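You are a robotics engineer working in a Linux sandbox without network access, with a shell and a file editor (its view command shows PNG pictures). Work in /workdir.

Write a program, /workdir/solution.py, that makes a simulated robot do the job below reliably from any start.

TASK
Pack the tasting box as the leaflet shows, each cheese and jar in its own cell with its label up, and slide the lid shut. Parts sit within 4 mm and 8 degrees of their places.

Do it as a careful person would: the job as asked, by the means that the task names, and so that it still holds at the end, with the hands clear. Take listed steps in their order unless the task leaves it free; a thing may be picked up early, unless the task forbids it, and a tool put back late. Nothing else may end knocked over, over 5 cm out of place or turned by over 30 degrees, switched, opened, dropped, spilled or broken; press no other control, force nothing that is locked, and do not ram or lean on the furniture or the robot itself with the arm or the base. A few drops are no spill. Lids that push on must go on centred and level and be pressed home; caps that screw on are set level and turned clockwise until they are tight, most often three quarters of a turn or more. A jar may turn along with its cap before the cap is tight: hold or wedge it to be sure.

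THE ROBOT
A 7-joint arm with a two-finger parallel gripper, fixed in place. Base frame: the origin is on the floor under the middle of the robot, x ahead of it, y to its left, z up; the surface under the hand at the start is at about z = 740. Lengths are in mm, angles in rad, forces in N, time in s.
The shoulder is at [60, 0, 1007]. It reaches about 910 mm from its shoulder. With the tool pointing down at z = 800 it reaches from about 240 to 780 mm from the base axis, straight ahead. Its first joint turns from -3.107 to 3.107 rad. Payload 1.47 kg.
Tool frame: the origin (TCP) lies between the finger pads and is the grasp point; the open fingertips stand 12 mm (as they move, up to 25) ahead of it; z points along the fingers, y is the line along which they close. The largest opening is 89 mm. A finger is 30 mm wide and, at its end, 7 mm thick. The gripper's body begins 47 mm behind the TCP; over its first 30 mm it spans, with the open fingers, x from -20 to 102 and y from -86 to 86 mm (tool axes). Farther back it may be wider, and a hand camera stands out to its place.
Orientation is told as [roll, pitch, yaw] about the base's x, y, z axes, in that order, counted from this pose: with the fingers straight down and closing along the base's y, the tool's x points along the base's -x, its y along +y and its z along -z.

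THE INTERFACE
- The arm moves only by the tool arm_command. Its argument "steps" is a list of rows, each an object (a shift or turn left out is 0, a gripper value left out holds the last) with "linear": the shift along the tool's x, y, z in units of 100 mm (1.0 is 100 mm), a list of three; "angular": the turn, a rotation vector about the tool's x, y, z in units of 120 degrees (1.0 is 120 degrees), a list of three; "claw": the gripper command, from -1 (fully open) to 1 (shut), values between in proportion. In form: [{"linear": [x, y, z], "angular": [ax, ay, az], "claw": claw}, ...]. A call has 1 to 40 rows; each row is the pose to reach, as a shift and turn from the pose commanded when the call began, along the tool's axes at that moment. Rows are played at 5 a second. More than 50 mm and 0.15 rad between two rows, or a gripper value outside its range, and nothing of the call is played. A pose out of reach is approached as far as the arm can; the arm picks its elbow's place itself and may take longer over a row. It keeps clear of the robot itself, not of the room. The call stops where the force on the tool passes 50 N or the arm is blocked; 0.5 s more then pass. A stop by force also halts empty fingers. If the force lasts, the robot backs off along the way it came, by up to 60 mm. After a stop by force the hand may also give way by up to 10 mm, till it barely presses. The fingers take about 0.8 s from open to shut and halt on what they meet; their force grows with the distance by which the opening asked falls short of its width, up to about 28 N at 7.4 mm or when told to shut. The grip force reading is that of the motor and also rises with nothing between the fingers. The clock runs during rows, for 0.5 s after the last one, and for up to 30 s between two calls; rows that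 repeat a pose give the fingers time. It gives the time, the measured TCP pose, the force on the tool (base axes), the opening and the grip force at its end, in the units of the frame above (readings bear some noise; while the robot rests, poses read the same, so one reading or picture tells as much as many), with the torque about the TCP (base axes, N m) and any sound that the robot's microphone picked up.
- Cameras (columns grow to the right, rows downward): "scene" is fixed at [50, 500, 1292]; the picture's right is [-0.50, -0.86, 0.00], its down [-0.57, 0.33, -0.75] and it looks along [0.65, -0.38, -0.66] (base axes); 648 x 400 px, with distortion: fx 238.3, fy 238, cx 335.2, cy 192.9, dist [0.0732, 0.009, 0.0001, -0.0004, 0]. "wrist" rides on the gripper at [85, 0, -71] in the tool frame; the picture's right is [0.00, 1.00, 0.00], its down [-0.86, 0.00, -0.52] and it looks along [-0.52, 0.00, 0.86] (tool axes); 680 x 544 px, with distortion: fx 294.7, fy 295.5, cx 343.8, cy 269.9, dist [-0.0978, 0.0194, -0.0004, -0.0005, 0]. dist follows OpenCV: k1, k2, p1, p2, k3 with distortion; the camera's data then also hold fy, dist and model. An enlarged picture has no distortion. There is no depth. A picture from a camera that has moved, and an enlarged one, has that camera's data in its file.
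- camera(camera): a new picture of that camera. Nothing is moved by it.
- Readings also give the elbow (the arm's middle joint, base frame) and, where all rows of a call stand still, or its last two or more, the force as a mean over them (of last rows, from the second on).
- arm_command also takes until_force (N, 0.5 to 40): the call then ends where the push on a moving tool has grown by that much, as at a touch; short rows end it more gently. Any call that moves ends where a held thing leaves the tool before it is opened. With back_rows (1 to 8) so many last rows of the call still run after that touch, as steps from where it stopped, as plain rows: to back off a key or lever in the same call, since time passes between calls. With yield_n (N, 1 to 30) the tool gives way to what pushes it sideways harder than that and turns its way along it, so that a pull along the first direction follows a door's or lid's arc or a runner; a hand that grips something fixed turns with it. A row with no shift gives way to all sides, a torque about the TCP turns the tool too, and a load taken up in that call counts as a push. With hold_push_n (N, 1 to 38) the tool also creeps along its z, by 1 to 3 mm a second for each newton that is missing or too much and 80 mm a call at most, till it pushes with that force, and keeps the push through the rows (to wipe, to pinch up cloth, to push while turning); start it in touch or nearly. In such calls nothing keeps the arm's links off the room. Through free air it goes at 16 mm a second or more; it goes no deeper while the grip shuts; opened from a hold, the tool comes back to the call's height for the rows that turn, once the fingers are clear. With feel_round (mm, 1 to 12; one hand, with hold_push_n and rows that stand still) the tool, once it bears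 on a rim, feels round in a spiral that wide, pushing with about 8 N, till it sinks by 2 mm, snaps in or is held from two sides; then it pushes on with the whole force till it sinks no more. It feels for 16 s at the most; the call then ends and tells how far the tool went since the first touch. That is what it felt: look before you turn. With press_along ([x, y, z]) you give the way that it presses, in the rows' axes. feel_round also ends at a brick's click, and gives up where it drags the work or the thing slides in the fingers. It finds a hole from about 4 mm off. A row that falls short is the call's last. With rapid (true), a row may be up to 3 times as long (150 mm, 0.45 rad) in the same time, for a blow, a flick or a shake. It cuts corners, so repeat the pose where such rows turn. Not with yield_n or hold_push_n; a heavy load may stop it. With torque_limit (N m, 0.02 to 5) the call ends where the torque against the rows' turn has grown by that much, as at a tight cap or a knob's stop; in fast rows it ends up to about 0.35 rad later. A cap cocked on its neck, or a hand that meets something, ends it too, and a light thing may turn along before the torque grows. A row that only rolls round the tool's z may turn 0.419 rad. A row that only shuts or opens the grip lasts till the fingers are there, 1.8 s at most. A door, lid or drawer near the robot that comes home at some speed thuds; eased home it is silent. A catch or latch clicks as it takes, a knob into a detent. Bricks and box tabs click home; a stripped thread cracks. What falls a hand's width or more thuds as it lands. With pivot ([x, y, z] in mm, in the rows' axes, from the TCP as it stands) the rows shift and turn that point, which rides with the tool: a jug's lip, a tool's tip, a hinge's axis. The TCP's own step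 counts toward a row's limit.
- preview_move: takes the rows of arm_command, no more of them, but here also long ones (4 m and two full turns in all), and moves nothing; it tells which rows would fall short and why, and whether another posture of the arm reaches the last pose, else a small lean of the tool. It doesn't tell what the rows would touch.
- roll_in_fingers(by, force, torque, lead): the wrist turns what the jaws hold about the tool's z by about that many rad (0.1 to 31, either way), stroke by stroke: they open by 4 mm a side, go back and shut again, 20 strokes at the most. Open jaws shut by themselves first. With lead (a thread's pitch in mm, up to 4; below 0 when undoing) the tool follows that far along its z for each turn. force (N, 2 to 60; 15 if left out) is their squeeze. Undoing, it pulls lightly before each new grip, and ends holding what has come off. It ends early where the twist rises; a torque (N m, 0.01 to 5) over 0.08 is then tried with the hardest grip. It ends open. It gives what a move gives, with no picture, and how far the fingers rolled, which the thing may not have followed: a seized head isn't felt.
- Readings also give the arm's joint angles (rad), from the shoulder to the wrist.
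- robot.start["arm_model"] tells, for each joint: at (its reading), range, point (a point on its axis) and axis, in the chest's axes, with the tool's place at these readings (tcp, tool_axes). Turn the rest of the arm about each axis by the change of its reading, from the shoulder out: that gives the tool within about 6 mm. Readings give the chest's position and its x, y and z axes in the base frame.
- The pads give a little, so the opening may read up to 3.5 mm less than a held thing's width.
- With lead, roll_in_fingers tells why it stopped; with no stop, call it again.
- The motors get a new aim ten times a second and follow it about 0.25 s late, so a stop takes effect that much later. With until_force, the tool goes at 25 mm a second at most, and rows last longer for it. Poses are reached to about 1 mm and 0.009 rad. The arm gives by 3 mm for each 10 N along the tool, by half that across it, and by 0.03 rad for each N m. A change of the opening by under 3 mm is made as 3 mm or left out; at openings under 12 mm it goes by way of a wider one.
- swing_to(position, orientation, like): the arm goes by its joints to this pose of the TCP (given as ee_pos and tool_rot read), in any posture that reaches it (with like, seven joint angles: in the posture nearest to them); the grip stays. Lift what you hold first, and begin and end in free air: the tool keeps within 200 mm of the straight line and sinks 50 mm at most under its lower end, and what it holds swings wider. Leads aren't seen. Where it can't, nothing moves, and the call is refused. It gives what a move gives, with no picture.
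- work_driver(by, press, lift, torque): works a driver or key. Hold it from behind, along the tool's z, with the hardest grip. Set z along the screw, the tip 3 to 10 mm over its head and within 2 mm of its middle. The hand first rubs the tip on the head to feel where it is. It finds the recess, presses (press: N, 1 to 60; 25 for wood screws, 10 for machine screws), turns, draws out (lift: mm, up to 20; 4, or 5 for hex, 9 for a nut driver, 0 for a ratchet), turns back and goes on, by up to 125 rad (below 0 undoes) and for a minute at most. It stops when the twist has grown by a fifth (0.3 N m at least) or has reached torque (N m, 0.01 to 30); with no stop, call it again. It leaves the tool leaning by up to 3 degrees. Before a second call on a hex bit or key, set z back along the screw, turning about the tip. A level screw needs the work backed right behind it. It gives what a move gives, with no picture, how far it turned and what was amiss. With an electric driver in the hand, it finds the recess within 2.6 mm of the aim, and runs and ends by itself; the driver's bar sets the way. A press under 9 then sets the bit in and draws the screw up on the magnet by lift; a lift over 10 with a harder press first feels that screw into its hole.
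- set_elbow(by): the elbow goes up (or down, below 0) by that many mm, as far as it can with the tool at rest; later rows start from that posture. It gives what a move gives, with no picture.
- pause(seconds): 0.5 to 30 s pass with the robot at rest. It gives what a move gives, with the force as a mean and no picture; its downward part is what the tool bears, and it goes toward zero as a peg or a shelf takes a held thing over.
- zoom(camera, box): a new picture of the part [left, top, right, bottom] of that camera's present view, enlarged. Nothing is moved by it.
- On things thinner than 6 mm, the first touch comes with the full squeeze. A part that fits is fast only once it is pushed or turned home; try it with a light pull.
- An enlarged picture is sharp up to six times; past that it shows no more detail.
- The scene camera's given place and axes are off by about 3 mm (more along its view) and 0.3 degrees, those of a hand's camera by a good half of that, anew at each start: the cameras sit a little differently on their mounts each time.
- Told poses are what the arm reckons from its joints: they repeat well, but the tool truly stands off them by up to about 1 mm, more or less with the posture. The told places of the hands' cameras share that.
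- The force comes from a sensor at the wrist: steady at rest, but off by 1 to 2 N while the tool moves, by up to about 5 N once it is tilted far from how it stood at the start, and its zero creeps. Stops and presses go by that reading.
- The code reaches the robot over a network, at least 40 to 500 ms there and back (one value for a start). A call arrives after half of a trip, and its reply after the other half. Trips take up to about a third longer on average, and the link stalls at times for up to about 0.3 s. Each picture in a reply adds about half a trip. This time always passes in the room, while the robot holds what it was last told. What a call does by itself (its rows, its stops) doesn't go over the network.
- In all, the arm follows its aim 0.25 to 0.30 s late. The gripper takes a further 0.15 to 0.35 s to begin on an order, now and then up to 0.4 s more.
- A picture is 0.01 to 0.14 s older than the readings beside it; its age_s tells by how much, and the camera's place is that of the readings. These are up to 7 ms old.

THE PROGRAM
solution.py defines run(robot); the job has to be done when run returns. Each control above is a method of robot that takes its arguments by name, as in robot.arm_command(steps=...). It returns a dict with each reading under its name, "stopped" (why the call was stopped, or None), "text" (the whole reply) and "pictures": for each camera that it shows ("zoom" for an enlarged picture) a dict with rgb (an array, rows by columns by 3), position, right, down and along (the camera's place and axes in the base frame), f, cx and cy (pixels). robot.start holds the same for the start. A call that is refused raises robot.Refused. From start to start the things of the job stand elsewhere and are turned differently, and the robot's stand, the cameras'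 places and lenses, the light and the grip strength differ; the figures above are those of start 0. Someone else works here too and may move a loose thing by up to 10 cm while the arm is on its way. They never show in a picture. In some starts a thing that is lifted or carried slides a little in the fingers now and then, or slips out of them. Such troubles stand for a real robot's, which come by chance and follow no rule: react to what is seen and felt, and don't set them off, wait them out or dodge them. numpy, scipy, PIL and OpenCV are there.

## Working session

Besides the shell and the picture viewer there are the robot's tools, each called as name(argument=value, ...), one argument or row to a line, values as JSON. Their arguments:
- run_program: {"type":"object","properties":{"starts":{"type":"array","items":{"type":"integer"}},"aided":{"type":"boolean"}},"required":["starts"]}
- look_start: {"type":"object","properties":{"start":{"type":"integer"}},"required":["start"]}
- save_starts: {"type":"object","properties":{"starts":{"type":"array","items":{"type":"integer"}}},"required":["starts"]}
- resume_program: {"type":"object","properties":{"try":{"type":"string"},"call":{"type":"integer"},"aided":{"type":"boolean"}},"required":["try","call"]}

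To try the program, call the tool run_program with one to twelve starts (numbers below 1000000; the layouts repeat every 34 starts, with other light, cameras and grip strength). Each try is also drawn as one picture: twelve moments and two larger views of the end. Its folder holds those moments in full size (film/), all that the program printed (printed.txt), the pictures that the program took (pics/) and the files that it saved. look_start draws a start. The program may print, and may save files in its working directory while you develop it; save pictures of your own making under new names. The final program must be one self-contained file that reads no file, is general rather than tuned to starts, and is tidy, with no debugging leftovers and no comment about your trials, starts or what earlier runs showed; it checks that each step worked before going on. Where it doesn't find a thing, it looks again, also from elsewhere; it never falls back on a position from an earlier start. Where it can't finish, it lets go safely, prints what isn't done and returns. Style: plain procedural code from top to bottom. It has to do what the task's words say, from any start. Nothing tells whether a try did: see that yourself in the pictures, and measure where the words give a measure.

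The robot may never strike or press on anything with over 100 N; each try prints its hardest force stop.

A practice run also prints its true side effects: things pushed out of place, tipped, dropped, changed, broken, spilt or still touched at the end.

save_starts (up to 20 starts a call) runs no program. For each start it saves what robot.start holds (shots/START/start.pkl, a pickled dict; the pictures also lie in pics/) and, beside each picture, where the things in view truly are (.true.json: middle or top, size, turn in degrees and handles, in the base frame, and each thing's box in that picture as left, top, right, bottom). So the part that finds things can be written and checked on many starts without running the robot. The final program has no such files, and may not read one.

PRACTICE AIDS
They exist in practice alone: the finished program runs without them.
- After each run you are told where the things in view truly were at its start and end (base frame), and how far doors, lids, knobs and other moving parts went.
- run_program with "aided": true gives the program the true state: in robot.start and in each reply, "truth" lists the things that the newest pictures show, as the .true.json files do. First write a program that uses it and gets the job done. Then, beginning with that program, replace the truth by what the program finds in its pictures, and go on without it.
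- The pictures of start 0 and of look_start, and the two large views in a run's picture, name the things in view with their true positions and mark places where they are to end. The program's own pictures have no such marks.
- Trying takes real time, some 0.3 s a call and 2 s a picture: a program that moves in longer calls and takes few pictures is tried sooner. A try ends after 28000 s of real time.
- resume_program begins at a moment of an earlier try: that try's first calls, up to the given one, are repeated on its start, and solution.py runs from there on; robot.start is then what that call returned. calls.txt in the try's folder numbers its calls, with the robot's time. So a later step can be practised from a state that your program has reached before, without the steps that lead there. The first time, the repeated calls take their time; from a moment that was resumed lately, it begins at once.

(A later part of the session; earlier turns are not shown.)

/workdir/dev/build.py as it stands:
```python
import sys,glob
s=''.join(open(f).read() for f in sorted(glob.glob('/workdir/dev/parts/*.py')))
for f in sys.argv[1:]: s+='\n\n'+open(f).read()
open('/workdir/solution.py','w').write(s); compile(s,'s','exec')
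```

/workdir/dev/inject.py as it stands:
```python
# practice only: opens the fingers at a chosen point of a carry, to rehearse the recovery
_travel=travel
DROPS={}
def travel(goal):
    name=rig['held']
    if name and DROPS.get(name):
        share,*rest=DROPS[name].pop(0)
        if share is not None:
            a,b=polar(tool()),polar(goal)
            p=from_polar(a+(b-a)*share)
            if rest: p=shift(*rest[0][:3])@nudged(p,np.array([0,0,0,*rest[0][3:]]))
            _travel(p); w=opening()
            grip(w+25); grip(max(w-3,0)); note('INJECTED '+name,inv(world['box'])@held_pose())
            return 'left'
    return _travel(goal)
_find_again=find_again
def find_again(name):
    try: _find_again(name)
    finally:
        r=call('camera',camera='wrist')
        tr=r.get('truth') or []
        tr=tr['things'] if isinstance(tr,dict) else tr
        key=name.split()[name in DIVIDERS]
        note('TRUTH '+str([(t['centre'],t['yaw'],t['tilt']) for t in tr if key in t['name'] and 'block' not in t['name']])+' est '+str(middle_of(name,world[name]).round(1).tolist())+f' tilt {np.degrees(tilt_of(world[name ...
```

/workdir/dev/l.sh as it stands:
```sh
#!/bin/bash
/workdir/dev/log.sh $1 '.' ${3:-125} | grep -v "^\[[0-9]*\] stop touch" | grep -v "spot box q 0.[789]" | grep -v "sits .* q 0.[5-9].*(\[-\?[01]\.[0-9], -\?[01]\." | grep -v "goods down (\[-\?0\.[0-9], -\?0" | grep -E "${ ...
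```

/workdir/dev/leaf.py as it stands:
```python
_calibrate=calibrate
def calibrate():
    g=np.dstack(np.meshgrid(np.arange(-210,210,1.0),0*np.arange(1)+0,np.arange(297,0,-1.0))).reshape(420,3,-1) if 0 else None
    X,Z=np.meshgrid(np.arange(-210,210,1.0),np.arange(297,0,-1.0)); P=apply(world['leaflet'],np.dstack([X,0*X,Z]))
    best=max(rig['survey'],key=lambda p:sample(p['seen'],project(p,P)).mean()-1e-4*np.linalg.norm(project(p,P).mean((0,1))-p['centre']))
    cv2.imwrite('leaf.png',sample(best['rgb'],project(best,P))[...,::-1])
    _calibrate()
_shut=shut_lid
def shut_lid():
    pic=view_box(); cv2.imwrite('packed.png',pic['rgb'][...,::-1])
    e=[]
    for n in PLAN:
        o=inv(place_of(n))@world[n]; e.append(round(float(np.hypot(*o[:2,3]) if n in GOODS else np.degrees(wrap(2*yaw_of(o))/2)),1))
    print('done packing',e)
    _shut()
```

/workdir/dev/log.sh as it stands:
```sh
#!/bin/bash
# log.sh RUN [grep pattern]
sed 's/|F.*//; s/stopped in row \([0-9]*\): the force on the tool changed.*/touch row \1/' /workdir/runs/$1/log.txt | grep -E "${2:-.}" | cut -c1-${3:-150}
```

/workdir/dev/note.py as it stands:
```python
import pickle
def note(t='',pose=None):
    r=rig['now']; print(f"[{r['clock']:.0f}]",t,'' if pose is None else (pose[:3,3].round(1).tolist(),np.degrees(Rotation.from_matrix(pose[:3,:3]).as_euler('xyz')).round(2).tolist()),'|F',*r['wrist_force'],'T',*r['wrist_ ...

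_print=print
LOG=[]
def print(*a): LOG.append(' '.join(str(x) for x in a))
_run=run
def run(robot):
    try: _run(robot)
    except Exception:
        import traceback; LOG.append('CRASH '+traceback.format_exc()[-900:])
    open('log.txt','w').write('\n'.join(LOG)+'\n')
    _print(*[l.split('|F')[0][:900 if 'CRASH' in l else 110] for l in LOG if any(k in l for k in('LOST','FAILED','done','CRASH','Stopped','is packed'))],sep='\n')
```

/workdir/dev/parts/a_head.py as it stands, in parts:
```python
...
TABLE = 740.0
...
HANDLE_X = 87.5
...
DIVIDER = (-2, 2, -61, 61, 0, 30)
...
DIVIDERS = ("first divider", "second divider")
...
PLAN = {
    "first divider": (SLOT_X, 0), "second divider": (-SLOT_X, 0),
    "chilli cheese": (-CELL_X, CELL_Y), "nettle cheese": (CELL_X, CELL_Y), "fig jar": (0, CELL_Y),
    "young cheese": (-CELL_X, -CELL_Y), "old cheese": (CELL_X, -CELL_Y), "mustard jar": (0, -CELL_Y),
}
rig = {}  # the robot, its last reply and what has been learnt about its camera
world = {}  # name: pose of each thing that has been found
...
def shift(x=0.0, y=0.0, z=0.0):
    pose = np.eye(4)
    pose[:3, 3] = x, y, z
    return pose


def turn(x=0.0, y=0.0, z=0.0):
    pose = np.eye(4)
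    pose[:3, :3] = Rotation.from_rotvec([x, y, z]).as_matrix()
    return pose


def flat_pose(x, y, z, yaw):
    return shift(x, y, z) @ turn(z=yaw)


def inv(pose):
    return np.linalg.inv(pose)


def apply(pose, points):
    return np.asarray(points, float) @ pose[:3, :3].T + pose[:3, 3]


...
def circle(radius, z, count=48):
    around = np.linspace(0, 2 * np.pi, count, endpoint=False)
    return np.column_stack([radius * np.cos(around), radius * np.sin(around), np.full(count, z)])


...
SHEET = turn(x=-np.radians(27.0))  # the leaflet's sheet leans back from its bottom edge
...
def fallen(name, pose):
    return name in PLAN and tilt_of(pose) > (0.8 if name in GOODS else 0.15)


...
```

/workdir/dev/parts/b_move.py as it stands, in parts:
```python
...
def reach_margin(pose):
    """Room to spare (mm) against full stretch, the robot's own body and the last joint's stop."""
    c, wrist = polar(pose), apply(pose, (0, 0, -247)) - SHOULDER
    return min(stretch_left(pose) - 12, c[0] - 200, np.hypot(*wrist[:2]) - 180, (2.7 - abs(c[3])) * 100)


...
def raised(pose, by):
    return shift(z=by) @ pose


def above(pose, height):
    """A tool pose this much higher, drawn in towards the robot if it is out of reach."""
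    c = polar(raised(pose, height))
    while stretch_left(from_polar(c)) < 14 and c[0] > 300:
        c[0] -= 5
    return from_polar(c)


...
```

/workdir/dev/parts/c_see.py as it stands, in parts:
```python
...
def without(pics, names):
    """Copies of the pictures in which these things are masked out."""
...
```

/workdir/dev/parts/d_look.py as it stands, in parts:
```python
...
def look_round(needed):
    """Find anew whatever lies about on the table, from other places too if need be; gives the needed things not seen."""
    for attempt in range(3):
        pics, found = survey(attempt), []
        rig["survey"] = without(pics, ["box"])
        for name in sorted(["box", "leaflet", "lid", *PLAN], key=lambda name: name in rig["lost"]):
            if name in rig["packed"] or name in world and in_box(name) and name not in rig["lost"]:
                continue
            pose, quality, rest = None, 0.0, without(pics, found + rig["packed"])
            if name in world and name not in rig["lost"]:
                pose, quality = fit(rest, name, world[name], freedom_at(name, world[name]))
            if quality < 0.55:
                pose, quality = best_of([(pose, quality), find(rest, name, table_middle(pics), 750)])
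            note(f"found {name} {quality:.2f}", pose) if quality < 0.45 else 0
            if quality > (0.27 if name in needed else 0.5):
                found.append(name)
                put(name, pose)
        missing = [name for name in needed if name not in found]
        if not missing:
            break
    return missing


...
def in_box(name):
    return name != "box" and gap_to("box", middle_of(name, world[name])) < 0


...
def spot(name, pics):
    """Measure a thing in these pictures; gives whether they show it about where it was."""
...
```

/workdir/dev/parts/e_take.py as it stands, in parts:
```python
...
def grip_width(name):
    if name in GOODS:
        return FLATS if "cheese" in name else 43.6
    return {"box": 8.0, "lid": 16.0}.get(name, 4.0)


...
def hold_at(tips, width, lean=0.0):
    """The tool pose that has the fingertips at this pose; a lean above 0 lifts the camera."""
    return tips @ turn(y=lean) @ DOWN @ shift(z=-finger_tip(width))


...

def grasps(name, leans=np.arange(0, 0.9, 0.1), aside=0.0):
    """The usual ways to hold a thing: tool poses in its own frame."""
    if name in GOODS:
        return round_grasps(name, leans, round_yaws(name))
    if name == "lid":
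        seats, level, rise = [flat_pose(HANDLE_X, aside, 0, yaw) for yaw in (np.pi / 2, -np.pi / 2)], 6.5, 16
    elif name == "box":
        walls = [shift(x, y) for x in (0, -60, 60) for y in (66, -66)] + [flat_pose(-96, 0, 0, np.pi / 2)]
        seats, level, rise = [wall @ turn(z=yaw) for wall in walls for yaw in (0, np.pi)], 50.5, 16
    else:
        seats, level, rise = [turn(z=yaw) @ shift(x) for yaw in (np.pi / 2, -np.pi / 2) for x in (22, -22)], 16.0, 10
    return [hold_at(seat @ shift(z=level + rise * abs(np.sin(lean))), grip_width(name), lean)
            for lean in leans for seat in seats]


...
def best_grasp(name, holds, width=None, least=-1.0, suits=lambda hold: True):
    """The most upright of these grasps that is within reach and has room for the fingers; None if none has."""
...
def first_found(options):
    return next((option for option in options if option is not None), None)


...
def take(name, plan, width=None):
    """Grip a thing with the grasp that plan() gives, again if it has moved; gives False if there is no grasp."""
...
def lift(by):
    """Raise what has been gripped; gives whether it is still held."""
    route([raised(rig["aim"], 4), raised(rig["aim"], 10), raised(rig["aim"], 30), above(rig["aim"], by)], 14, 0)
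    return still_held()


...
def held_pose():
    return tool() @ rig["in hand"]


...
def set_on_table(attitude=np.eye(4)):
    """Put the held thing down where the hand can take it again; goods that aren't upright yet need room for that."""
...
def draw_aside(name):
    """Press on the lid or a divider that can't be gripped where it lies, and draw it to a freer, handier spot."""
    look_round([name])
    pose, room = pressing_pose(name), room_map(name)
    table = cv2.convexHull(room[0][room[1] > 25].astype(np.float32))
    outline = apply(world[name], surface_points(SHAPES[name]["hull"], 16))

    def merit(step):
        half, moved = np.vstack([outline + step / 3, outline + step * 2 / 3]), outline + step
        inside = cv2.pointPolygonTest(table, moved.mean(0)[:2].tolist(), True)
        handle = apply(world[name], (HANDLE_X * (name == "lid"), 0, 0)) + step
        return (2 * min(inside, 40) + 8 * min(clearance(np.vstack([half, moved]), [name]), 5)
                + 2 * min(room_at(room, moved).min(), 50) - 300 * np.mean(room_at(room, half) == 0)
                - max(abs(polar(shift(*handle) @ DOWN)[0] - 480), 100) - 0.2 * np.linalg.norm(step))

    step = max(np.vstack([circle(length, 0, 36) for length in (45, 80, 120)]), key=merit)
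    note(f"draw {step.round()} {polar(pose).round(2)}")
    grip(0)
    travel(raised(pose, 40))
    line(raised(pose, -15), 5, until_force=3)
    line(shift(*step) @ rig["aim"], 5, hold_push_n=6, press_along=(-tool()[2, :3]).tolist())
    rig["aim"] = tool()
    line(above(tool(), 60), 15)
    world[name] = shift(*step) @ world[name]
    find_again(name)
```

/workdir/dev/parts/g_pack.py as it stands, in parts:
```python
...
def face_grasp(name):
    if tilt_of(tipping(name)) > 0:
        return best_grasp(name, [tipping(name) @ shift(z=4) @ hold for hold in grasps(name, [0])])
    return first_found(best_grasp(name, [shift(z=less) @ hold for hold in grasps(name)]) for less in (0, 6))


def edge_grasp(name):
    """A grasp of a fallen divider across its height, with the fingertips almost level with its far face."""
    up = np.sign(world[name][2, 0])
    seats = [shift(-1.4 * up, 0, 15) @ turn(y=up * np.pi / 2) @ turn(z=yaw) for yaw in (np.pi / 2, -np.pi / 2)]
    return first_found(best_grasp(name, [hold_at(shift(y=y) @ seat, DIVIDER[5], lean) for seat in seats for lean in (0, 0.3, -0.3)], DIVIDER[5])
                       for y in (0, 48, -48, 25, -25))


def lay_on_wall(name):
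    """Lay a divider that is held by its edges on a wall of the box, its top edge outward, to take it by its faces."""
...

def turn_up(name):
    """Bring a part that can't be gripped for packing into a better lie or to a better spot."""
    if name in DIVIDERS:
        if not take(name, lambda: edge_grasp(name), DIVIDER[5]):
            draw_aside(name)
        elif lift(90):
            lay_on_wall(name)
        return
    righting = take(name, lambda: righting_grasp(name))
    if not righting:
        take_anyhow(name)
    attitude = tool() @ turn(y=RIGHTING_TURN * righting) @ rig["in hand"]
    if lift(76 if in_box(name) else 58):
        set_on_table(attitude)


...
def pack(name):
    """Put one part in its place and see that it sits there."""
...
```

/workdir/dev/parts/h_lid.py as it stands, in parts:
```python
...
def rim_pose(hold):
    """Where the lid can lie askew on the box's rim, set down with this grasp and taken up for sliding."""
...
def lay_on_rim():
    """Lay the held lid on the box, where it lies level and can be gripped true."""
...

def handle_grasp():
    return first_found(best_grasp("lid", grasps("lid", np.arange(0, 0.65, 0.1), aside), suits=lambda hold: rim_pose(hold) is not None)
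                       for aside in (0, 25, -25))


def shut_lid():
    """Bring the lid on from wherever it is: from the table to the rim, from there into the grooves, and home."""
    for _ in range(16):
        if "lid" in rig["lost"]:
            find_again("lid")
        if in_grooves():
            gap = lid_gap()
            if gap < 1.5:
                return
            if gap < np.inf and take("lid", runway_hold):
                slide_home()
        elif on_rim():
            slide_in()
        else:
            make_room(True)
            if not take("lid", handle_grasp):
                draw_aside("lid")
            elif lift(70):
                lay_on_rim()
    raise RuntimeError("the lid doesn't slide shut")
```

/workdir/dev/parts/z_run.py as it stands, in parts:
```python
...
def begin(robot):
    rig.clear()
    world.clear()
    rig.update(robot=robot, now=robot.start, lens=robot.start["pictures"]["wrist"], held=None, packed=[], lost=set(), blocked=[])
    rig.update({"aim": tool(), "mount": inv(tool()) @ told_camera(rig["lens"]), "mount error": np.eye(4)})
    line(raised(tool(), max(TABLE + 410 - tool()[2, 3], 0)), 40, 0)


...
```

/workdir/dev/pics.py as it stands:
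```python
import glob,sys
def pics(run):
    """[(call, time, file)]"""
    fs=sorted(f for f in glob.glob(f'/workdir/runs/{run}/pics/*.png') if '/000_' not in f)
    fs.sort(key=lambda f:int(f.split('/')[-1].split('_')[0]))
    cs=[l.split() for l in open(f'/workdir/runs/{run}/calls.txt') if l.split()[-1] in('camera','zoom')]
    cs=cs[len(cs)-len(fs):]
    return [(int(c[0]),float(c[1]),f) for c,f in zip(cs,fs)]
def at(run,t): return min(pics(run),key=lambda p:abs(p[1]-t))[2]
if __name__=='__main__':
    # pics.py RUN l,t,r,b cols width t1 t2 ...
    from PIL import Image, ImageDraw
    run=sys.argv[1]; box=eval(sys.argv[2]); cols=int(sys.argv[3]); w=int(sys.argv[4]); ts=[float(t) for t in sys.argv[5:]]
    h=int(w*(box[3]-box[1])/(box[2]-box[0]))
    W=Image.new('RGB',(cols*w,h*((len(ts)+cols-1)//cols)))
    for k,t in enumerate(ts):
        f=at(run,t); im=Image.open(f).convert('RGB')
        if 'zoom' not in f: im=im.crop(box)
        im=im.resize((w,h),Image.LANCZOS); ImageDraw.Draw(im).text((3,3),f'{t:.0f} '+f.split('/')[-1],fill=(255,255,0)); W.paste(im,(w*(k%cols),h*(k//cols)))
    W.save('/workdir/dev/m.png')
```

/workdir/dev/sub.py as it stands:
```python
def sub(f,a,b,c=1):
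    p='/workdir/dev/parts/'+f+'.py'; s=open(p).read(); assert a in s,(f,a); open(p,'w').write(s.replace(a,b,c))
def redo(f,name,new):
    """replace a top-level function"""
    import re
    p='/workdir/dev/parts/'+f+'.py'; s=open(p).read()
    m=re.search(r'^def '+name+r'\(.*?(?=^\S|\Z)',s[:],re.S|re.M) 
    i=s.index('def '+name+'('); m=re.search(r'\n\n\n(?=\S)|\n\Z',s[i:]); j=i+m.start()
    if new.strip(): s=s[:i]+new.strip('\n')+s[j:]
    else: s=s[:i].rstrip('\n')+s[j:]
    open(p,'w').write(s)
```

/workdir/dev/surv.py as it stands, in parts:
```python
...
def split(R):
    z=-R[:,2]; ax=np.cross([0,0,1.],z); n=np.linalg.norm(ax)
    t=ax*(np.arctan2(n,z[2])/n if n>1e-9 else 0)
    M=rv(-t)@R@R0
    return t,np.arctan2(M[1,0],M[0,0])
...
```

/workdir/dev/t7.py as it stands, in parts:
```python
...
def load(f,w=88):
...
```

run_program(
  starts=[1,11,12,15,17,20,22,23],
)

```text
start 1: the program ran to its end; ended at 666 s after 316 calls; force stops 0; side effects: tb rest was pushed out of place; picture: runs/032_start1/film.png
truly, at the start (base frame, mm): open tasting box middle [700.0, 237.0, 773.0], turned 159.0 degrees; cross divider middle [539.0, 428.0, 761.0], turned -65.0 degrees; cross divider middle [564.0, 373.0, 761.0], turned -65.0 degrees; baby chilli cheese middle [387.0, 443.0, 760.0], turned -10.0 degrees; mini fig jam jar middle [244.0, 346.0, 762.0], turned 91.0 degrees; baby nettle cheese middle [362.0, 358.0, 760.0], turned -135.0 degrees; baby young cheese middle [352.0, 550.0, 760.0], turned -150.0 degrees; mini mustard jar middle [537.0, 95.0, 762.0], turned 55.0 degrees; baby old cheese middle [665.0, 33.0, 760.0], turned -177.0 degrees; sliding box lid middle [930.0, 31.0, 758.0], turned -143.0 degrees
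truly, at the end (base frame, mm): open tasting box middle [642.0, 197.0, 773.0], turned 160.0 degrees; sliding box lid middle [638.0, 198.0, 803.0], turned 160.0 degrees; divider block middle [551.0, 400.0, 748.0], turned -66.0 degrees; lid rest middle [767.0, -34.0, 747.0], turned -37.0 degrees; leaflet middle [884.0, 417.0, 873.0], turned -40.0 degrees
[ WARN:0@66.239] global loadsave.cpp:1063 imwrite_ Unsupported depth image for selected encoder is fallbacked to CV_8U.
done packing [0.1, -0.1, 2.8, 1.7, 0.8, 1.0, 1.5, 1.0]
The box is packed and shut.

start 11: the program ran to its end; ended at 607 s after 334 calls; force stops 0; side effects: none; picture: runs/032_start11/film.png
truly, at the start (base frame, mm): open tasting box middle [655.0, 138.0, 773.0], turned 96.0 degrees; cross divider middle [611.0, 368.0, 761.0], turned -79.0 degrees; cross divider middle [622.0, 309.0, 761.0], turned -79.0 degrees; baby chilli cheese middle [513.0, 431.0, 760.0], turned -87.0 degrees; mini fig jam jar middle [482.0, 56.0, 762.0], turned -14.0 degrees; baby nettle cheese middle [385.0, 276.0, 760.0], turned -125.0 degrees; baby young cheese middle [596.0, 487.0, 760.0], turned -12.0 degrees; mini mustard jar middle [498.0, 326.0, 762.0], turned -85.0 degrees; baby old cheese middle [617.0, -63.0, 760.0], turned 43.0 degrees; sliding box lid middle [595.0, -240.0, 759.0], turned -141.0 degrees; divider block middle [617.0, 338.0, 748.0], turned -79.0 degrees
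truly, at the end (base frame, mm): open tasting box middle [636.0, 121.0, 773.0], turned 96.0 degrees; sliding box lid middle [636.0, 124.0, 803.0], turned 96.0 degrees; leaflet middle [875.0, 206.0, 873.0], turned -95.0 degrees; divider block middle [616.0, 340.0, 748.0], turned -79.0 degrees
[ WARN:0@70.696] global loadsave.cpp:1063 imwrite_ Unsupported depth image for selected encoder is fallbacked to CV_8U.
done packing [0.1, 0.1, 1.2, 1.3, 0.8, 0.5, 1.2, 1.5]
The box is packed and shut.

start 12: the program ran to its end; ended at 1306 s after 599 calls; force stops 0; side effects: none; picture: runs/032_start12/film.png
truly, at the start (base frame, mm): open tasting box middle [532.0, 128.0, 773.0], turned 26.0 degrees; cross divider middle [640.0, 463.0, 761.0], turned -92.0 degrees; cross divider middle [638.0, 403.0, 761.0], turned -92.0 degrees; baby chilli cheese middle [488.0, 561.0, 760.0], turned 68.0 degrees; mini fig jam jar middle [535.0, 294.0, 762.0], turned -82.0 degrees; baby nettle cheese middle [600.0, 572.0, 760.0], turned -171.0 degrees; baby young cheese middle [390.0, 486.0, 760.0], turned 12.0 degrees; mini mustard jar middle [416.0, 681.0, 762.0], turned -173.0 degrees; baby old cheese middle [412.0, 362.0, 760.0], turned -158.0 degrees; sliding box lid middle [554.0, -123.0, 760.0], turned -73.0 degrees; lid rest middle [480.0, -73.0, 747.0], turned -109.0 degrees; leaflet middle [781.0, 81.0, 873.0], turned -94.0 degrees
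truly, at the end (base frame, mm): open tasting box middle [533.0, 128.0, 773.0], turned 76.0 degrees; sliding box lid middle [534.0, 131.0, 803.0], turned 76.0 degrees; leaflet middle [781.0, 81.0, 873.0], turned -94.0 degrees; lid rest middle [480.0, -73.0, 747.0], turned -109.0 degrees; divider block middle [516.0, 435.0, 748.0], turned -94.0 degrees
[ WARN:0@75.314] global loadsave.cpp:1063 imwrite_ Unsupported depth image for selected encoder is fallbacked to CV_8U.
[92] LOST first divider ([634.3, 380.2, 828.2], [0.34, 0.06, 73.92]) 
[515] LOST nettle cheese ([600.5, 572.5, 798.0], [0.08, -0.26, 8.99]) 
[565] LOST nettle cheese ([597.3, 564.9, 797.4], [0.06, 0.15, 4.85]) 
[639] LOST nettle cheese ([619.8, 468.7, 797.6], [-0.3, -0.11, -10.47]) 
[967] LOST mustard jar ([416.5, 680.9, 798.6], [0.1, -0.06, -0.3]) 
done packing [-0.1, -0.1, 1.3, 1.1, 0.7, 1.2, 0.9, 0.3]
[1222] LOST lid ([553.0, 211.9, 815.2], [0.29, -0.23, 72.09]) 
The box is packed and shut.

start 15: the program ran to its end; ended at 588 s after 320 calls; force stops 0; side effects: none; picture: runs/032_start15/film.png
truly, at the start (base frame, mm): open tasting box middle [566.0, -40.0, 773.0], turned 5.0 degrees; cross divider middle [681.0, 334.0, 761.0], turned -104.0 degrees; cross divider middle [666.0, 276.0, 761.0], turned -104.0 degrees; baby chilli cheese middle [715.0, 460.0, 760.0], turned 67.0 degrees; mini fig jam jar middle [521.0, 132.0, 762.0], turned -13.0 degrees; baby nettle cheese middle [633.0, 133.0, 760.0], turned 170.0 degrees; baby young cheese middle [555.0, 219.0, 760.0], turned -167.0 degrees; mini mustard jar middle [420.0, 523.0, 762.0], turned -17.0 degrees; baby old cheese middle [430.0, 324.0, 760.0], turned -60.0 degrees; sliding box lid middle [568.0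, -321.0, 757.0], turned -126.0 degrees; lid rest middle [487.0, -259.0, 747.0], turned -120.0 degrees
truly, at the end (base frame, mm): open tasting box middle [442.0, -40.0, 773.0], turned 5.0 degrees; sliding box lid middle [446.0, -39.0, 803.0], turned 5.0 degrees; lid rest middle [487.0, -259.0, 747.0], turned -120.0 degrees
[ WARN:0@73.339] global loadsave.cpp:1063 imwrite_ Unsupported depth image for selected encoder is fallbacked to CV_8U.
done packing [0.0, -0.1, 1.4, 2.1, 1.1, 0.6, 0.2, 1.3]
The box is packed and shut.

start 17: the program ran to its end; ended at 580 s after 310 calls; force stops 0; side effects: none; picture: runs/032_start17/film.png
truly, at the start (base frame, mm): open tasting box middle [540.0, 91.0, 773.0], turned 141.0 degrees; cross divider middle [680.0, 446.0, 761.0], turned -95.0 degrees; cross divider middle [675.0, 386.0, 761.0], turned -95.0 degrees; baby chilli cheese middle [406.0, 558.0, 760.0], turned 176.0 degrees; mini fig jam jar middle [579.0, 286.0, 762.0], turned 91.0 degrees; baby nettle cheese middle [493.0, 486.0, 760.0], turned 20.0 degrees; baby young cheese middle [676.0, 279.0, 760.0], turned 61.0 degrees; mini mustard jar middle [492.0, 575.0, 762.0], turned -18.0 degrees; baby old cheese middle [448.0, 284.0, 760.0], turned -95.0 degrees; sliding box lid middle [592.0, -222.0, 758.0], turned 61.0 degrees
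truly, at the end (base frame, mm): open tasting box middle [542.0, 91.0, 773.0], turned 142.0 degrees; sliding box lid middle [540.0, 94.0, 803.0], turned 142.0 degrees; lid rest middle [526.0, -151.0, 747.0], turned -127.0 degrees; leaflet middle [892.0, 248.0, 873.0], turned -91.0 degrees; divider block middle [677.0, 416.0, 748.0], turned -95.0 degrees
[ WARN:0@73.162] global loadsave.cpp:1063 imwrite_ Unsupported depth image for selected encoder is fallbacked to CV_8U.
done packing [0.2, 0.1, 2.0, 1.4, 0.8, 0.6, 1.1, 0.9]
The box is packed and shut.

start 20: the program ran to its end; ended at 667 s after 369 calls; force stops 0; side effects: none; picture: runs/032_start20/film.png
truly, at the start (base frame, mm): open tasting box middle [587.0, 115.0, 773.0], turned -2.0 degrees; cross divider middle [492.0, 326.0, 761.0], turned -66.0 degrees; cross divider middle [516.0, 271.0, 761.0], turned -66.0 degrees; baby chilli cheese middle [460.0, 561.0, 760.0], turned -82.0 degrees; mini fig jam jar middle [659.0, 296.0, 762.0], turned -118.0 degrees; baby nettle cheese middle [647.0, 564.0, 760.0], turned 13.0 degrees; baby young cheese middle [375.0, 19.0, 760.0], turned 158.0 degrees; mini mustard jar middle [405.0, 628.0, 762.0], turned 91.0 degrees; baby old cheese middle [395.0, 154.0, 760.0], turned 135.0 degrees; sliding box lid middle [502.0, -159.0, 763.0], turned -154.0 degrees; lid rest middle [487.0, -130.0, 747.0], turned -119.0 degrees
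truly, at the end (base frame, mm): open tasting box middle [585.0, 118.0, 773.0], turned -72.0 degrees; sliding box lid middle [585.0, 115.0, 803.0], turned -72.0 degrees; divider block middle [504.0, 299.0, 748.0], turned -66.0 degrees; leaflet middle [845.0, 217.0, 873.0], turned -87.0 degrees; lid rest middle [487.0, -130.0, 747.0], turned -119.0 degrees
[ WARN:0@82.182] global loadsave.cpp:1063 imwrite_ Unsupported depth image for selected encoder is fallbacked to CV_8U.
done packing [-0.1, 0.1, 0.7, 1.6, 1.4, 0.8, 1.3, 1.5]
The box is packed and shut.

start 22: the program ran to its end; ended at 527 s after 271 calls; force stops 0; side effects: none; picture: runs/032_start22/film.png
truly, at the start (base frame, mm): open tasting box middle [544.0, 112.0, 773.0], turned 177.0 degrees; cross divider middle [609.0, 354.0, 761.0], turned -96.0 degrees; cross divider middle [603.0, 294.0, 761.0], turned -96.0 degrees; baby chilli cheese middle [256.0, 152.0, 760.0], turned 62.0 degrees; mini fig jam jar middle [576.0, 439.0, 762.0], turned -141.0 degrees; baby nettle cheese middle [372.0, 449.0, 760.0], turned -44.0 degrees; baby young cheese middle [336.0, 546.0, 760.0], turned 124.0 degrees; mini mustard jar middle [386.0, 365.0, 762.0], turned 62.0 degrees; baby old cheese middle [348.0, 201.0, 760.0], turned 169.0 degrees; sliding box lid middle [434.0, -127.0, 763.0], turned -179.0 degrees; lid rest middle [406.0, -180.0, 747.0], turned -93.0 degrees
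truly, at the end (base frame, mm): open tasting box middle [549.0, 113.0, 773.0], turned 176.0 degrees; sliding box lid middle [546.0, 113.0, 803.0], turned 176.0 degrees; leaflet middle [808.0, 133.0, 873.0], turned -89.0 degrees; divider block middle [606.0, 324.0, 748.0], turned -96.0 degrees; lid rest middle [406.0, -180.0, 747.0], turned -93.0 degrees
[ WARN:0@88.309] global loadsave.cpp:1063 imwrite_ Unsupported depth image for selected encoder is fallbacked to CV_8U.
done packing [0.3, -0.4, 2.5, 1.7, 0.9, 0.6, 1.3, 0.3]
The box is packed and shut.

start 23: the program ran to its end; ended at 556 s after 267 calls; force stops 0; side effects: none; picture: runs/032_start23/film.png
truly, at the start (base frame, mm): open tasting box middle [496.0, 40.0, 773.0], turned -74.0 degrees; cross divider middle [540.0, 371.0, 761.0], turned -105.0 degrees; cross divider middle [525.0, 313.0, 761.0], turned -105.0 degrees; baby chilli cheese middle [446.0, 559.0, 760.0], turned 157.0 degrees; mini fig jam jar middle [563.0, 498.0, 762.0], turned 156.0 degrees; baby nettle cheese middle [545.0, 206.0, 760.0], turned -102.0 degrees; baby young cheese middle [258.0, 72.0, 760.0], turned 119.0 degrees; mini mustard jar middle [275.0, 406.0, 762.0], turned 122.0 degrees; baby old cheese middle [332.0, 279.0, 760.0], turned 10.0 degrees; sliding box lid middle [282.0, -123.0, 761.0], turned 103.0 degrees; leaflet middle [732.0, 156.0, 873.0], turned -96.0 degrees; lid rest middle [347.0, -193.0, 747.0], turned -70.0 degrees
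truly, at the end (base frame, mm): open tasting box middle [496.0, 41.0, 773.0], turned -74.0 degrees; sliding box lid middle [497.0, 37.0, 803.0], turned -74.0 degrees; leaflet middle [732.0, 156.0, 873.0], turned -96.0 degrees; lid rest middle [347.0, -193.0, 747.0], turned -70.0 degrees; divider block middle [532.0, 341.0, 748.0], turned -105.0 degrees
[ WARN:0@75.490] global loadsave.cpp:1063 imwrite_ Unsupported depth image for selected encoder is fallbacked to CV_8U.
done packing [-0.5, 0.2, 0.3, 0.6, 1.5, 1.1, 1.2, 0.8]
The box is packed and shut.
```

```bash
cd /workdir; dev/l.sh 032_start1 'lid|draw|drag' 135; echo; dev/l.sh 032_start12 . 125 | grep -v "^\[[0-9]*\] spot box" | head -64
```

```text
[86] drag ([42.0, 58.6, -0.0], [0.0, 0.0, -0.0]) 
[513] draw [-118.   21.    0.] [ 8.3232e+02  1.0000e-02  7.8186e+02  0.0000e+00 -0.0000e+00 -6.0000e-01]  
[559] nearby lid q 0.88 ([818.4, 49.3, 748.6], [-0.22, -5.62, -143.36]) 
[559] take lid [689.75, 0.0, 790.01, -0.93, -0.14, 0.02]  
[599] take lid [555.46, 0.37, 837.64, 1.04, 0.0, 0.0]  
[664] lid q 0.99 ([3.9, -0.1, 54.0], [0.0, -0.0, 0.03]) 

[69] calibrated [-0.8, 0.7, -0.3] rms 0.08 n 4  
[69] take first divider [721.8, 0.69, 787.43, -0.73, -0.07, -0.07]  
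[76] spot first divider q 1.00 moved 5.3 ([639.9, 463.2, 746.0], [-0.0, -0.0, 87.78]) 
[92] stop stopped in row 5: the held thing left the tool; the commanded pose is now the measured one  
[92] LOST first divider ([634.3, 380.2, 828.2], [0.34, 0.06, 73.92]) 
[116] nearby first divider q 0.78 ([644.5, 439.4, 746.8], [0.02, -63.22, 87.79]) 
[135] found second divider 0.21 ([637.8, 403.5, 746.0], [-0.0, 0.0, 87.47]) 
[151] draw [-120.    0.    0.] [ 7.2127e+02  6.3000e-01  7.8110e+02  0.0000e+00 -0.0000e+00 -1.0000e-01]  
[196] nearby first divider q 0.85 ([530.1, 438.8, 747.2], [-0.65, -61.23, 86.72]) 
[203] found second divider 0.00 ([642.1, 404.9, 742.0], [-25.47, 90.0, 62.34]) 
[207] found second divider 0.00 ([642.1, 404.9, 742.0], [-25.47, 90.0, 62.34]) 
[207] draw [-79.  14.   0.] [6.3391e+02 7.4000e-01 7.8043e+02 0.0000e+00 0.0000e+00 0.0000e+00]  
[249] nearby first divider q 0.98 ([470.1, 452.7, 749.2], [172.51, -86.64, -86.4]) 
[256] take first divider [570.47, 0.89, 771.59, -0.95, -0.0, -0.0]  
[294] set down ([-0.2, 0.0, 0.4], [0.13, 0.23, -0.06]) 
[298] take first divider [461.21, 0.05, 822.13, 0.4, 1.04, 0.45]  
[351] divider down ([0.4, 0.4, 0.3], [-0.08, 0.12, 0.18]) 
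[355] sits first divider q 1.00 ([0.4, 0.0, 0.0], [0.0, 0.0, -0.07]) 
[355] take second divider [615.45, 0.71, 786.57, -0.75, 0.0, -0.0]  
[361] spot second divider q 0.90 moved 8.3 ([513.7, 404.2, 746.0], [0.0, -0.0, 86.34]) 
[402] divider down ([1.4, -0.2, 13.4], [0.0, -0.29, 0.06]) 
[412] pressed ([-0.3, 0.3, 0.2], [-0.17, -0.12, -0.11]) 
[414] sits second divider q 1.00 ([0.3, 0.1, 0.0], [0.0, 0.0, -0.2]) 
[414] take chilli cheese [703.08, 0.93, 791.05, 1.82, 0.0, -0.0]  
[426] take chilli cheese [703.88, 0.91, 791.05, -1.69, 0.0, -0.0]  
[434] spot chilli cheese q 0.56 moved 0.2 ([487.2, 560.8, 740.0], [0.0, 0.0, -22.91]) 
[489] take nettle cheese [780.46, 0.81, 777.56, 0.37, 0.14, -0.37]  
[515] stop stopped in row 6: the held thing left the tool; the commanded pose is now the measured one  
[515] LOST nettle cheese ([600.5, 572.5, 798.0], [0.08, -0.26, 8.99]) 
[538] nearby nettle cheese q 0.84 ([598.4, 565.2, 740.0], [-0.0, 0.0, 0.0]) 
[545] take nettle cheese [773.95, 0.81, 777.56, 0.37, 0.15, -0.37]  
[565] stop stopped in row 6: the held thing left the tool; the commanded pose is now the measured one  
[565] LOST nettle cheese ([597.3, 564.9, 797.4], [0.06, 0.15, 4.85]) 
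[588] nearby nettle cheese q 0.88 ([596.4, 554.2, 740.0], [-0.0, 0.0, 0.0]) 
[595] sits second divider q 1.00 ([0.4, -0.0, -0.0], [-0.0, -0.0, -0.16]) 
[615] take nettle cheese [766.73, 0.8, 778.22, 0.38, 0.11, -0.28]  
[639] stop stopped in row 5: the held thing left the tool; the commanded pose is now the measured one  
[639] LOST nettle cheese ([619.8, 468.7, 797.6], [-0.3, -0.11, -10.47]) 
[664] nearby nettle cheese q 0.78 ([612.2, 506.2, 740.0], [-0.0, 0.0, 0.0]) 
[690] take nettle cheese [746.69, 0.74, 778.69, -0.35, -0.07, -0.19]  
[723] set down ([0.5, 0.4, 0.1], [-0.08, -0.1, -0.13]) 
[730] sits first divider q 1.00 ([0.3, -0.0, -0.0], [0.0, -0.0, 0.0]) 
[733] take nettle cheese [633.05, 0.48, 791.07, 0.11, 0.0, 0.0]  
[767] goods down ([1.0, 0.6, 2.0], [-0.19, 0.04, 22.3]) 
[776] sits first divider q 1.00 ([0.3, -0.0, -0.0], [0.0, -0.0, 0.0]) 
[778] take fig jar [558.65, 0.55, 796.97, -0.1, 0.0, -0.0]  
[823] take young cheese [597.72, 0.98, 791.11, 0.2, 0.0, 0.0]  
[833] take young cheese [596.11, 0.97, 791.11, -0.37, -0.0, 0.0]  
[873] take old cheese [497.69, 0.79, 791.08, 0.39, 0.0, 0.0]  
[880] take old cheese [495.83, 0.8, 791.08, -0.02, 0.0, 0.0]  
[938] take mustard jar [763.44, 1.09, 780.6, -0.11, -0.03, -0.3]  
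[967] stop stopped in row 6: the held thing left the tool; the commanded pose is now the measured one  
[967] LOST mustard jar ([416.5, 680.9, 798.6], [0.1, -0.06, -0.3]) 
[988] nearby mustard jar q 0.97 ([407.6, 689.1, 740.0], [0.0, -0.0, 0.0]) 
[1006] take mustard jar [766.51, 1.1, 780.6, -0.13, -0.04, -0.3]  
[1034] set down ([0.2, 0.4, 0.1], [0.0, 0.0, 0.0]) 
[1046] sits second divider q 0.00 ([0.0, -0.0, 0.0], [0.0, 0.0, 0.04]) 
[1046] take mustard jar [641.65, 1.08, 797.02, -0.11, 0.0, -0.0]  
[1098] sits second divider q 0.60 ([-0.0, -4.5, -0.0], [0.0, -0.0, -0.13]) 
[1098] sits mustard jar q 1.00 ([-0.1, 0.2, 0.0], [0.0, 0.0, -145.71]) 
done packing [-0.1, -0.1, 1.3, 1.1, 0.7, 1.2, 0.9, 0.3]
[1123] drag ([-0.0, -0.0, 0.0], [-0.0, -0.02, 50.0]) 
[1123] take box [482.89, 0.4, 815.14, 0.05, -0.0, -0.0]  
[1154] take lid [558.83, -0.38, 779.14, 0.68, 0.08, 0.03]  
```

```bash
cd /workdir; python3 - <<'E'
from PIL import Image
import sys; sys.path.insert(0,'dev')
from pics import at,pics
import glob
print([f.split('/')[-1] for f in sorted(glob.glob('runs/032_start1/film/*'))])
ims=[at('032_start1',t) for t in (505,509,545,552)]+[at('032_start12',t) for t in (104,108)]
W=Image.new('RGB',(3*440,2*352))
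for k,f in enumerate(ims): W.paste(Image.open(f).convert('RGB').resize((440,352)),(440*(k%3),352*(k//3)))
W.save('dev/m.png')
import json
for s in range(34):
    ts={}
    for f in glob.glob(f'shots/{s}/pics/*.true.json'):
        for t in json.load(open(f))['things']: ts[t['name']]=t
    l=ts.get('sliding box lid'); 
    import numpy as np
    if l:
        y=np.radians(l['yaw']); h=np.array(l['centre'][:2])+87.5*np.array([np.cos(y),np.sin(y)])
        print(s,int(np.hypot(h[0]-60,h[1])),l['tilt'],end=' | ')
E
```

```text
['00_0s.png', '01_45s.png', '02_77s.png', '03_104s.png', '04_131s.png', '05_169s.png', '06_224s.png', '07_283s.png', '08_351s.png', '09_438s.png', '10_542s.png', '11_666s.png']
0 317 0 | 1 800 4 | 2 582 6 | 3 365 8 | 4 830 6 | 5 319 6 | 6 394 0 | 7 500 6 | 8 445 0 | 9 241 8 | 10 326 0 | 11 552 6 | 12 559 5 | 13 487 8 | 14 516 0 | 15 601 7 | 16 474 5 | 17 592 6 | 18 496 5 | 19 391 11 | 20 413 0 | 21 533 6 | 22 314 0 | 23 205 6 | 24 283 8 | 25 280 5 | 26 542 6 | 27 299 5 | 28 404 0 | 29 464 8 | 30 469 7 | 31 404 6 | 32 508 6 | 33 458 12 | 
```

View /workdir/dev/m.png

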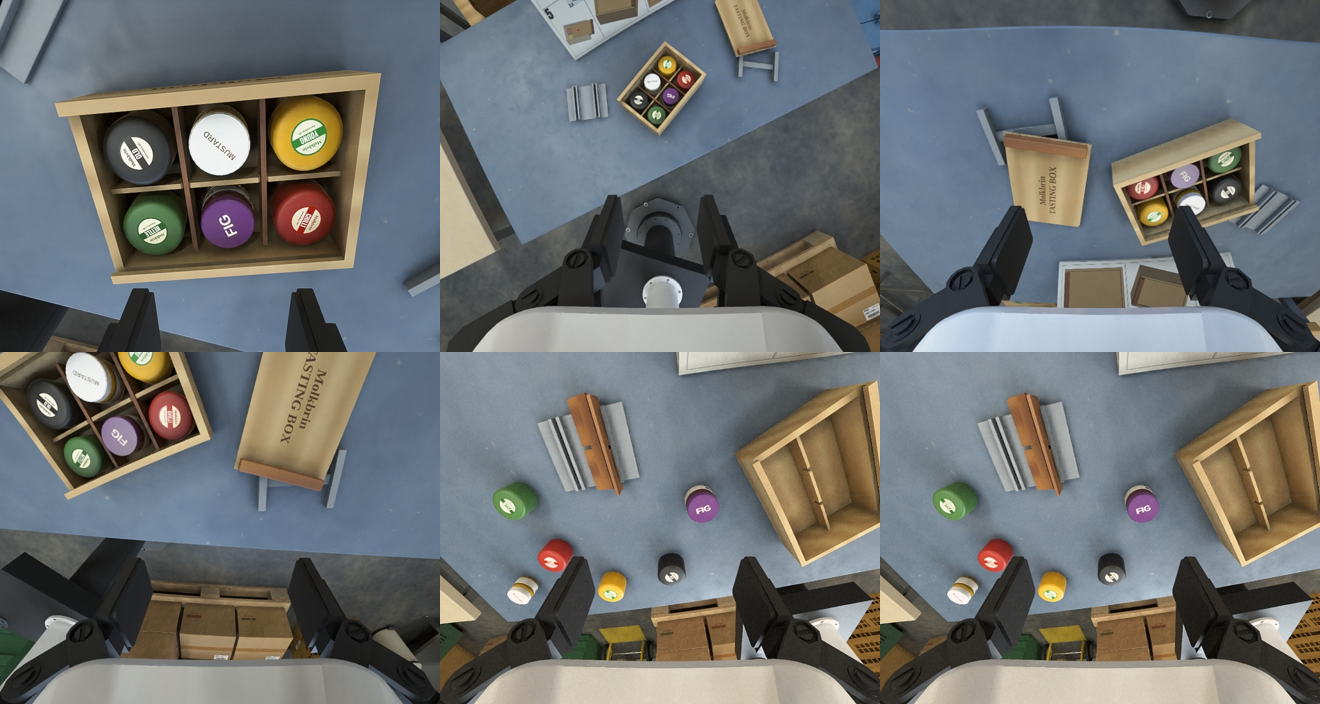

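```bash
cd /workdir; cat > dev/t11.py <<'E'
import glob,json,time
exec(''.join(open(f).read() for f in sorted(glob.glob('/workdir/dev/parts/*.py'))))
def note(*a): pass
def load(s):
    ts={}
    for f in glob.glob(f'/workdir/shots/{s}/pics/*.true.json'):
        for t in json.load(open(f))['things']: ts[t['name']]=t
    world.clear(); rig.update(held=None,packed=[],lost=set(),blocked=[])
    t=ts['open tasting box']; world['box']=flat_pose(*t['centre'][:2],TABLE,np.radians(t['yaw']))
    t=ts['sliding box lid']; world['lid']=flat_pose(*t['centre'],np.radians(t['yaw']))@turn(y=-np.radians(t['tilt']))@shift(z=-9.5)
    t=ts['leaflet']; world['leaflet']=flat_pose(*t['centre'][:2],TABLE,np.radians(t['yaw']))@shift(0,-96)@SHEET
    return ts
if __name__=='__main__':
  for s in (1,4):
    ts=load(s); print(s,ts['sliding box lid'],ts.get('lid rest'))
    for aside in (0,25,-25,42,-42):
      for tw in (0,0.15,0.3):
        r=[]
        for lean in (0.3,0.6,0.75,0.9):
            T=shift(HANDLE_X,0,10)@turn(y=tw)@shift(-HANDLE_X,0,-10)
            r.append(int(max(min(reach_margin(world['lid']@T@h),reach_margin(raised(world['lid']@T@h,60))) for h in grasps('lid',[lean,-lean],aside))))
        print(aside,tw,r,end='; ')
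      print()
E
python3 dev/t11.py; dev/l.sh 021_start4 'lid|draw' 150
```

```text
[440] draw [-70.   0.   0.] [ 7.4102e+02 -9.0000e-02  7.8220e+02  0.0000e+00 -0.0000e+00 -2.0000e-01]  
[467] drawn  
[474] find again lid q 0.89 ([734.1, -64.4, 750.5], [-7.41, -0.57, 13.55]) 
[484] draw [-69. -12.   0.] [ 6.7747e+02 -9.0000e-02  7.7905e+02  0.0000e+00  0.0000e+00  0.0000e+00]  
[509] drawn  
[516] find again lid q 0.86 ([666.9, -75.7, 749.1], [-2.71, -3.57, 16.14]) 
[516] take lid [690.29, -0.07, 785.92, -1.22, -0.02, -0.07]  
[557] take lid [523.15, 0.12, 837.47, -0.58, -0.0, -0.0]  
[617] lid q 0.80 ([3.7, -0.2, 54.0], [-0.0, -0.0, -0.08]) Traceback (most recent call last):
  File "/workdir/dev/t11.py", line 15, in <module>
    ts=load(s); print(s,ts['sliding box lid'],ts.get('lid rest'))
  File "/workdir/dev/t11.py", line 11, in load
    t=ts['leaflet']; world['leaflet']=flat_pose(*t['centre'][:2],TABLE,np.radians(t['yaw']))@shift(0,-96)@SHEET
      ~~^^^^^^^^^^^
KeyError: 'leaflet'
```

```bash
cd /workdir; sed -i "s/^    t=ts\['leaflet'\]; world/    t=ts.get('leaflet')\n    if t: world/" dev/t11.py; python3 dev/t11.py
```

```text
1 {'name': 'sliding box lid', 'centre': [930.0, 31.0, 758.0], 'size': [191.0, 130.0, 19.0], 'yaw': -143.0, 'tilt': 4, 'foot_top_z': [739.0, 776.0], 'box': [205, 50, 276, 78]} None
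0 0 [-60, -19, -5, 4]; 0 0.15 [-28, 7, 18, 25]; 0 0.3 [1, 31, 40, 43]; 
25 0 [-74, -32, -17, -6]; 25 0.15 [-43, -5, 5, 13]; 25 0.3 [-14, 18, 27, 31]; 
-25 0 [-47, -8, 5, 14]; -25 0.15 [-14, 19, 30, 36]; -25 0.3 [15, 45, 52, 55]; 
42 0 [-83, -40, -26, -14]; 42 0.15 [-53, -14, -2, 4]; 42 0.3 [-24, 8, 17, 22]; 
-42 0 [-38, 0, 12, 21]; -42 0.15 [-5, 27, 37, 43]; -42 0.3 [25, 53, 60, 62]; 
4 {'name': 'sliding box lid', 'centre': [804.0, -64.0, 760.0], 'size': [191.0, 130.0, 19.0], 'yaw': 13.0, 'tilt': 6, 'foot_top_z': [740.0, 780.0], 'box': [373, 86, 434, 122]} None
0 0 [-76, -67, -66, -70]; 0 0.15 [-115, -101, -96, -95]; 0 0.3 [-154, -135, -127, -122]; 
25 0 [-72, -65, -65, -69]; 25 0.15 [-111, -99, -95, -95]; 25 0.3 [-150, -134, -127, -122]; 
-25 0 [-82, -70, -68, -71]; -25 0.15 [-120, -103, -98, -96]; -25 0.3 [-159, -138, -129, -123]; 
42 0 [-70, -64, -65, -69]; 42 0.15 [-109, -98, -95, -96]; 42 0.3 [-148, -133, -127, -123]; 
-42 0 [-86, -72, -70, -72]; -42 0.15 [-124, -106, -100, -98]; -42 0.3 [-162, -140, -130, -124]; 
```

```bash
cd /workdir; cat > /tmp/e.py <<'E'
exec(open('/workdir/dev/sub.py').read())
redo('h_lid','handle_grasp','''
def about_handle(angle):
    """The lid's turn about its handle; above 0 its nose rises."""
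    return shift(HANDLE_X, 0, 10) @ turn(y=angle) @ shift(-HANDLE_X, 0, -10)


def handle_grasp():
    """A grasp of the handle; for more reach the hand may slant across it, which tips the lid up as the fingers shut."""
    ways = [shift(z=8 * slant) @ about_handle(slant) @ shift(y=aside) for slant in (0, 0.25) for aside in (0, 25, -25)]
    return first_found(best_grasp("lid", [way @ hold for hold in grasps("lid", np.arange(0, 0.65, 0.1))],
                                  suits=lambda hold: rim_pose(squared(hold)) is not None) for way in ways)


def squared(hold):
    return about_handle(np.arctan(hold[2, 1] / hold[0, 1])) @ hold
''')
sub('h_lid','''            if not take("lid", handle_grasp):
                draw_aside("lid")
            elif lift(70):
                lay_on_rim()''','''            if not take("lid", handle_grasp):
                draw_aside("lid")
                continue
            rig["in hand"] = inv(squared(inv(rig["in hand"])))
            if lift(70):
                lay_on_rim()''')
sub('e_take','def grasps(name, leans=np.arange(0, 0.9, 0.1), aside=0.0):','def grasps(name, leans=np.arange(0, 0.9, 0.1)):')
sub('e_take','flat_pose(HANDLE_X, aside, 0, yaw)','flat_pose(HANDLE_X, 0, 0, yaw)')
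sub('e_take','''    step = max(np.vstack([circle(length, 0, 36) for length in (45, 80, 120)]), key=merit)
''','''    steps = np.vstack([circle(length, 0, 36) for length in (40, 80, 120)])
    if outline[:, 2].max() > TABLE + (22 if name == "lid" else 6):  # what it lies on may come along, unless it slides off
        steps = [step for step in steps[:72] if np.linalg.norm(step) < 41 or name == "lid" and step @ world[name][:3, 0] < -56]
    step = max(steps, key=merit)
''')
redo('g_pack','edge_grasp','''
def span(name):
    """The width of a fallen divider seen from above."""
    rise = abs(world[name][2, 2])
    return DIVIDER[5] * np.sqrt(1 - rise ** 2) + grip_width(name) * rise


def edge_grasp(name):
    """A grasp of a fallen divider across its width, with the fingertips almost level with its lower side."""
    pose, width = world[name], span(name)
    depth = min(15 * abs(pose[2, 2]) + 2 * abs(pose[2, 0]), 8) - 0.6
    yaws = np.arctan2(pose[1, 1], pose[0, 1]) + np.array([0, np.pi])

    def holds(along):
        x, y, z = apply(pose, (0, along, 15))
        return [inv(pose) @ hold_at(flat_pose(x, y, z - depth + 16 * abs(np.sin(lean)), yaw), width, lean)
                for yaw in yaws for lean in (0, 0.15, -0.15, 0.3, -0.3)]

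    return first_found(best_grasp(name, holds(along), width) for along in (0, 48, -48, 25, -25))
''')
sub('g_pack','''def turn_up(name):
    """Bring a part that can't be gripped for packing into a better lie or to a better spot."""
    if name in DIVIDERS:
        if not take(name, lambda: edge_grasp(name), DIVIDER[5]):
            draw_aside(name)
        elif lift(90):
            lay_on_wall(name)
        return
''','''def turn_up_divider(name):
    """Bring a fallen divider a step on: from leaning to flat on the table, and from there onto a wall of the box."""
    other = DIVIDERS[1]
    if name != other and not in_box(name) and not fallen(other, world[other]) and face_grasp(other) is not None:
        world[name], world[other] = world[other], world[name]  # they are alike, and the one that stands may be in the way
        return
    rise = abs(world[name][2, 2])
    if not take(name, lambda: edge_grasp(name), span(name)):
        draw_aside(name)
    elif lift(90):
        if rise < 0.15:
            lay_on_wall(name)
        else:
            set_on_table(held_pose() @ turn(y=0.6 * (rise > 0.9)))


def turn_up_goods(name):
    """Bring a cheese or jar that can't be gripped for packing into a better lie or to a better spot."""
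''')
sub('g_pack','''        turn_up(name)
''','''        (turn_up_divider if name in DIVIDERS else turn_up_goods)(name)
''')
sub('d_look','''            pose, quality, rest = None, 0.0, without(pics, found + rig["packed"])
''','''            pose, quality, rest = None, 0.0, without(pics, found + rig["packed"])
''')
E
python3 /tmp/e.py
sed -i "s/\[\.\.\.,::-1\])/[...,::-1].clip(0,255).astype('uint8'))/" dev/leaf.py
cat > dev/x12.py <<'E'
def _run(robot):
    begin(robot)
    look_round(["box","leaflet","lid",*PLAN])
    calibrate()
    rng=np.random.default_rng(int(abs(robot.start['ee_pos'][0])*10))
    mid=(world[DIVIDERS[1]]-world[DIVIDERS[0]])[:3,3]
    r=lambda s:(*(mid*s+rng.normal(0,5,3)),*rng.normal(0,0.12,3))
    DROPS.update({DIVIDERS[0]:[(0.0,r(0.5)),(0.0,r(-0.4))]})
    pack(DIVIDERS[0]); pack(DIVIDERS[1])
    print('done')
E
python3 dev/build.py dev/note.py dev/inject.py dev/x12.py
```

```text
(no output)
```

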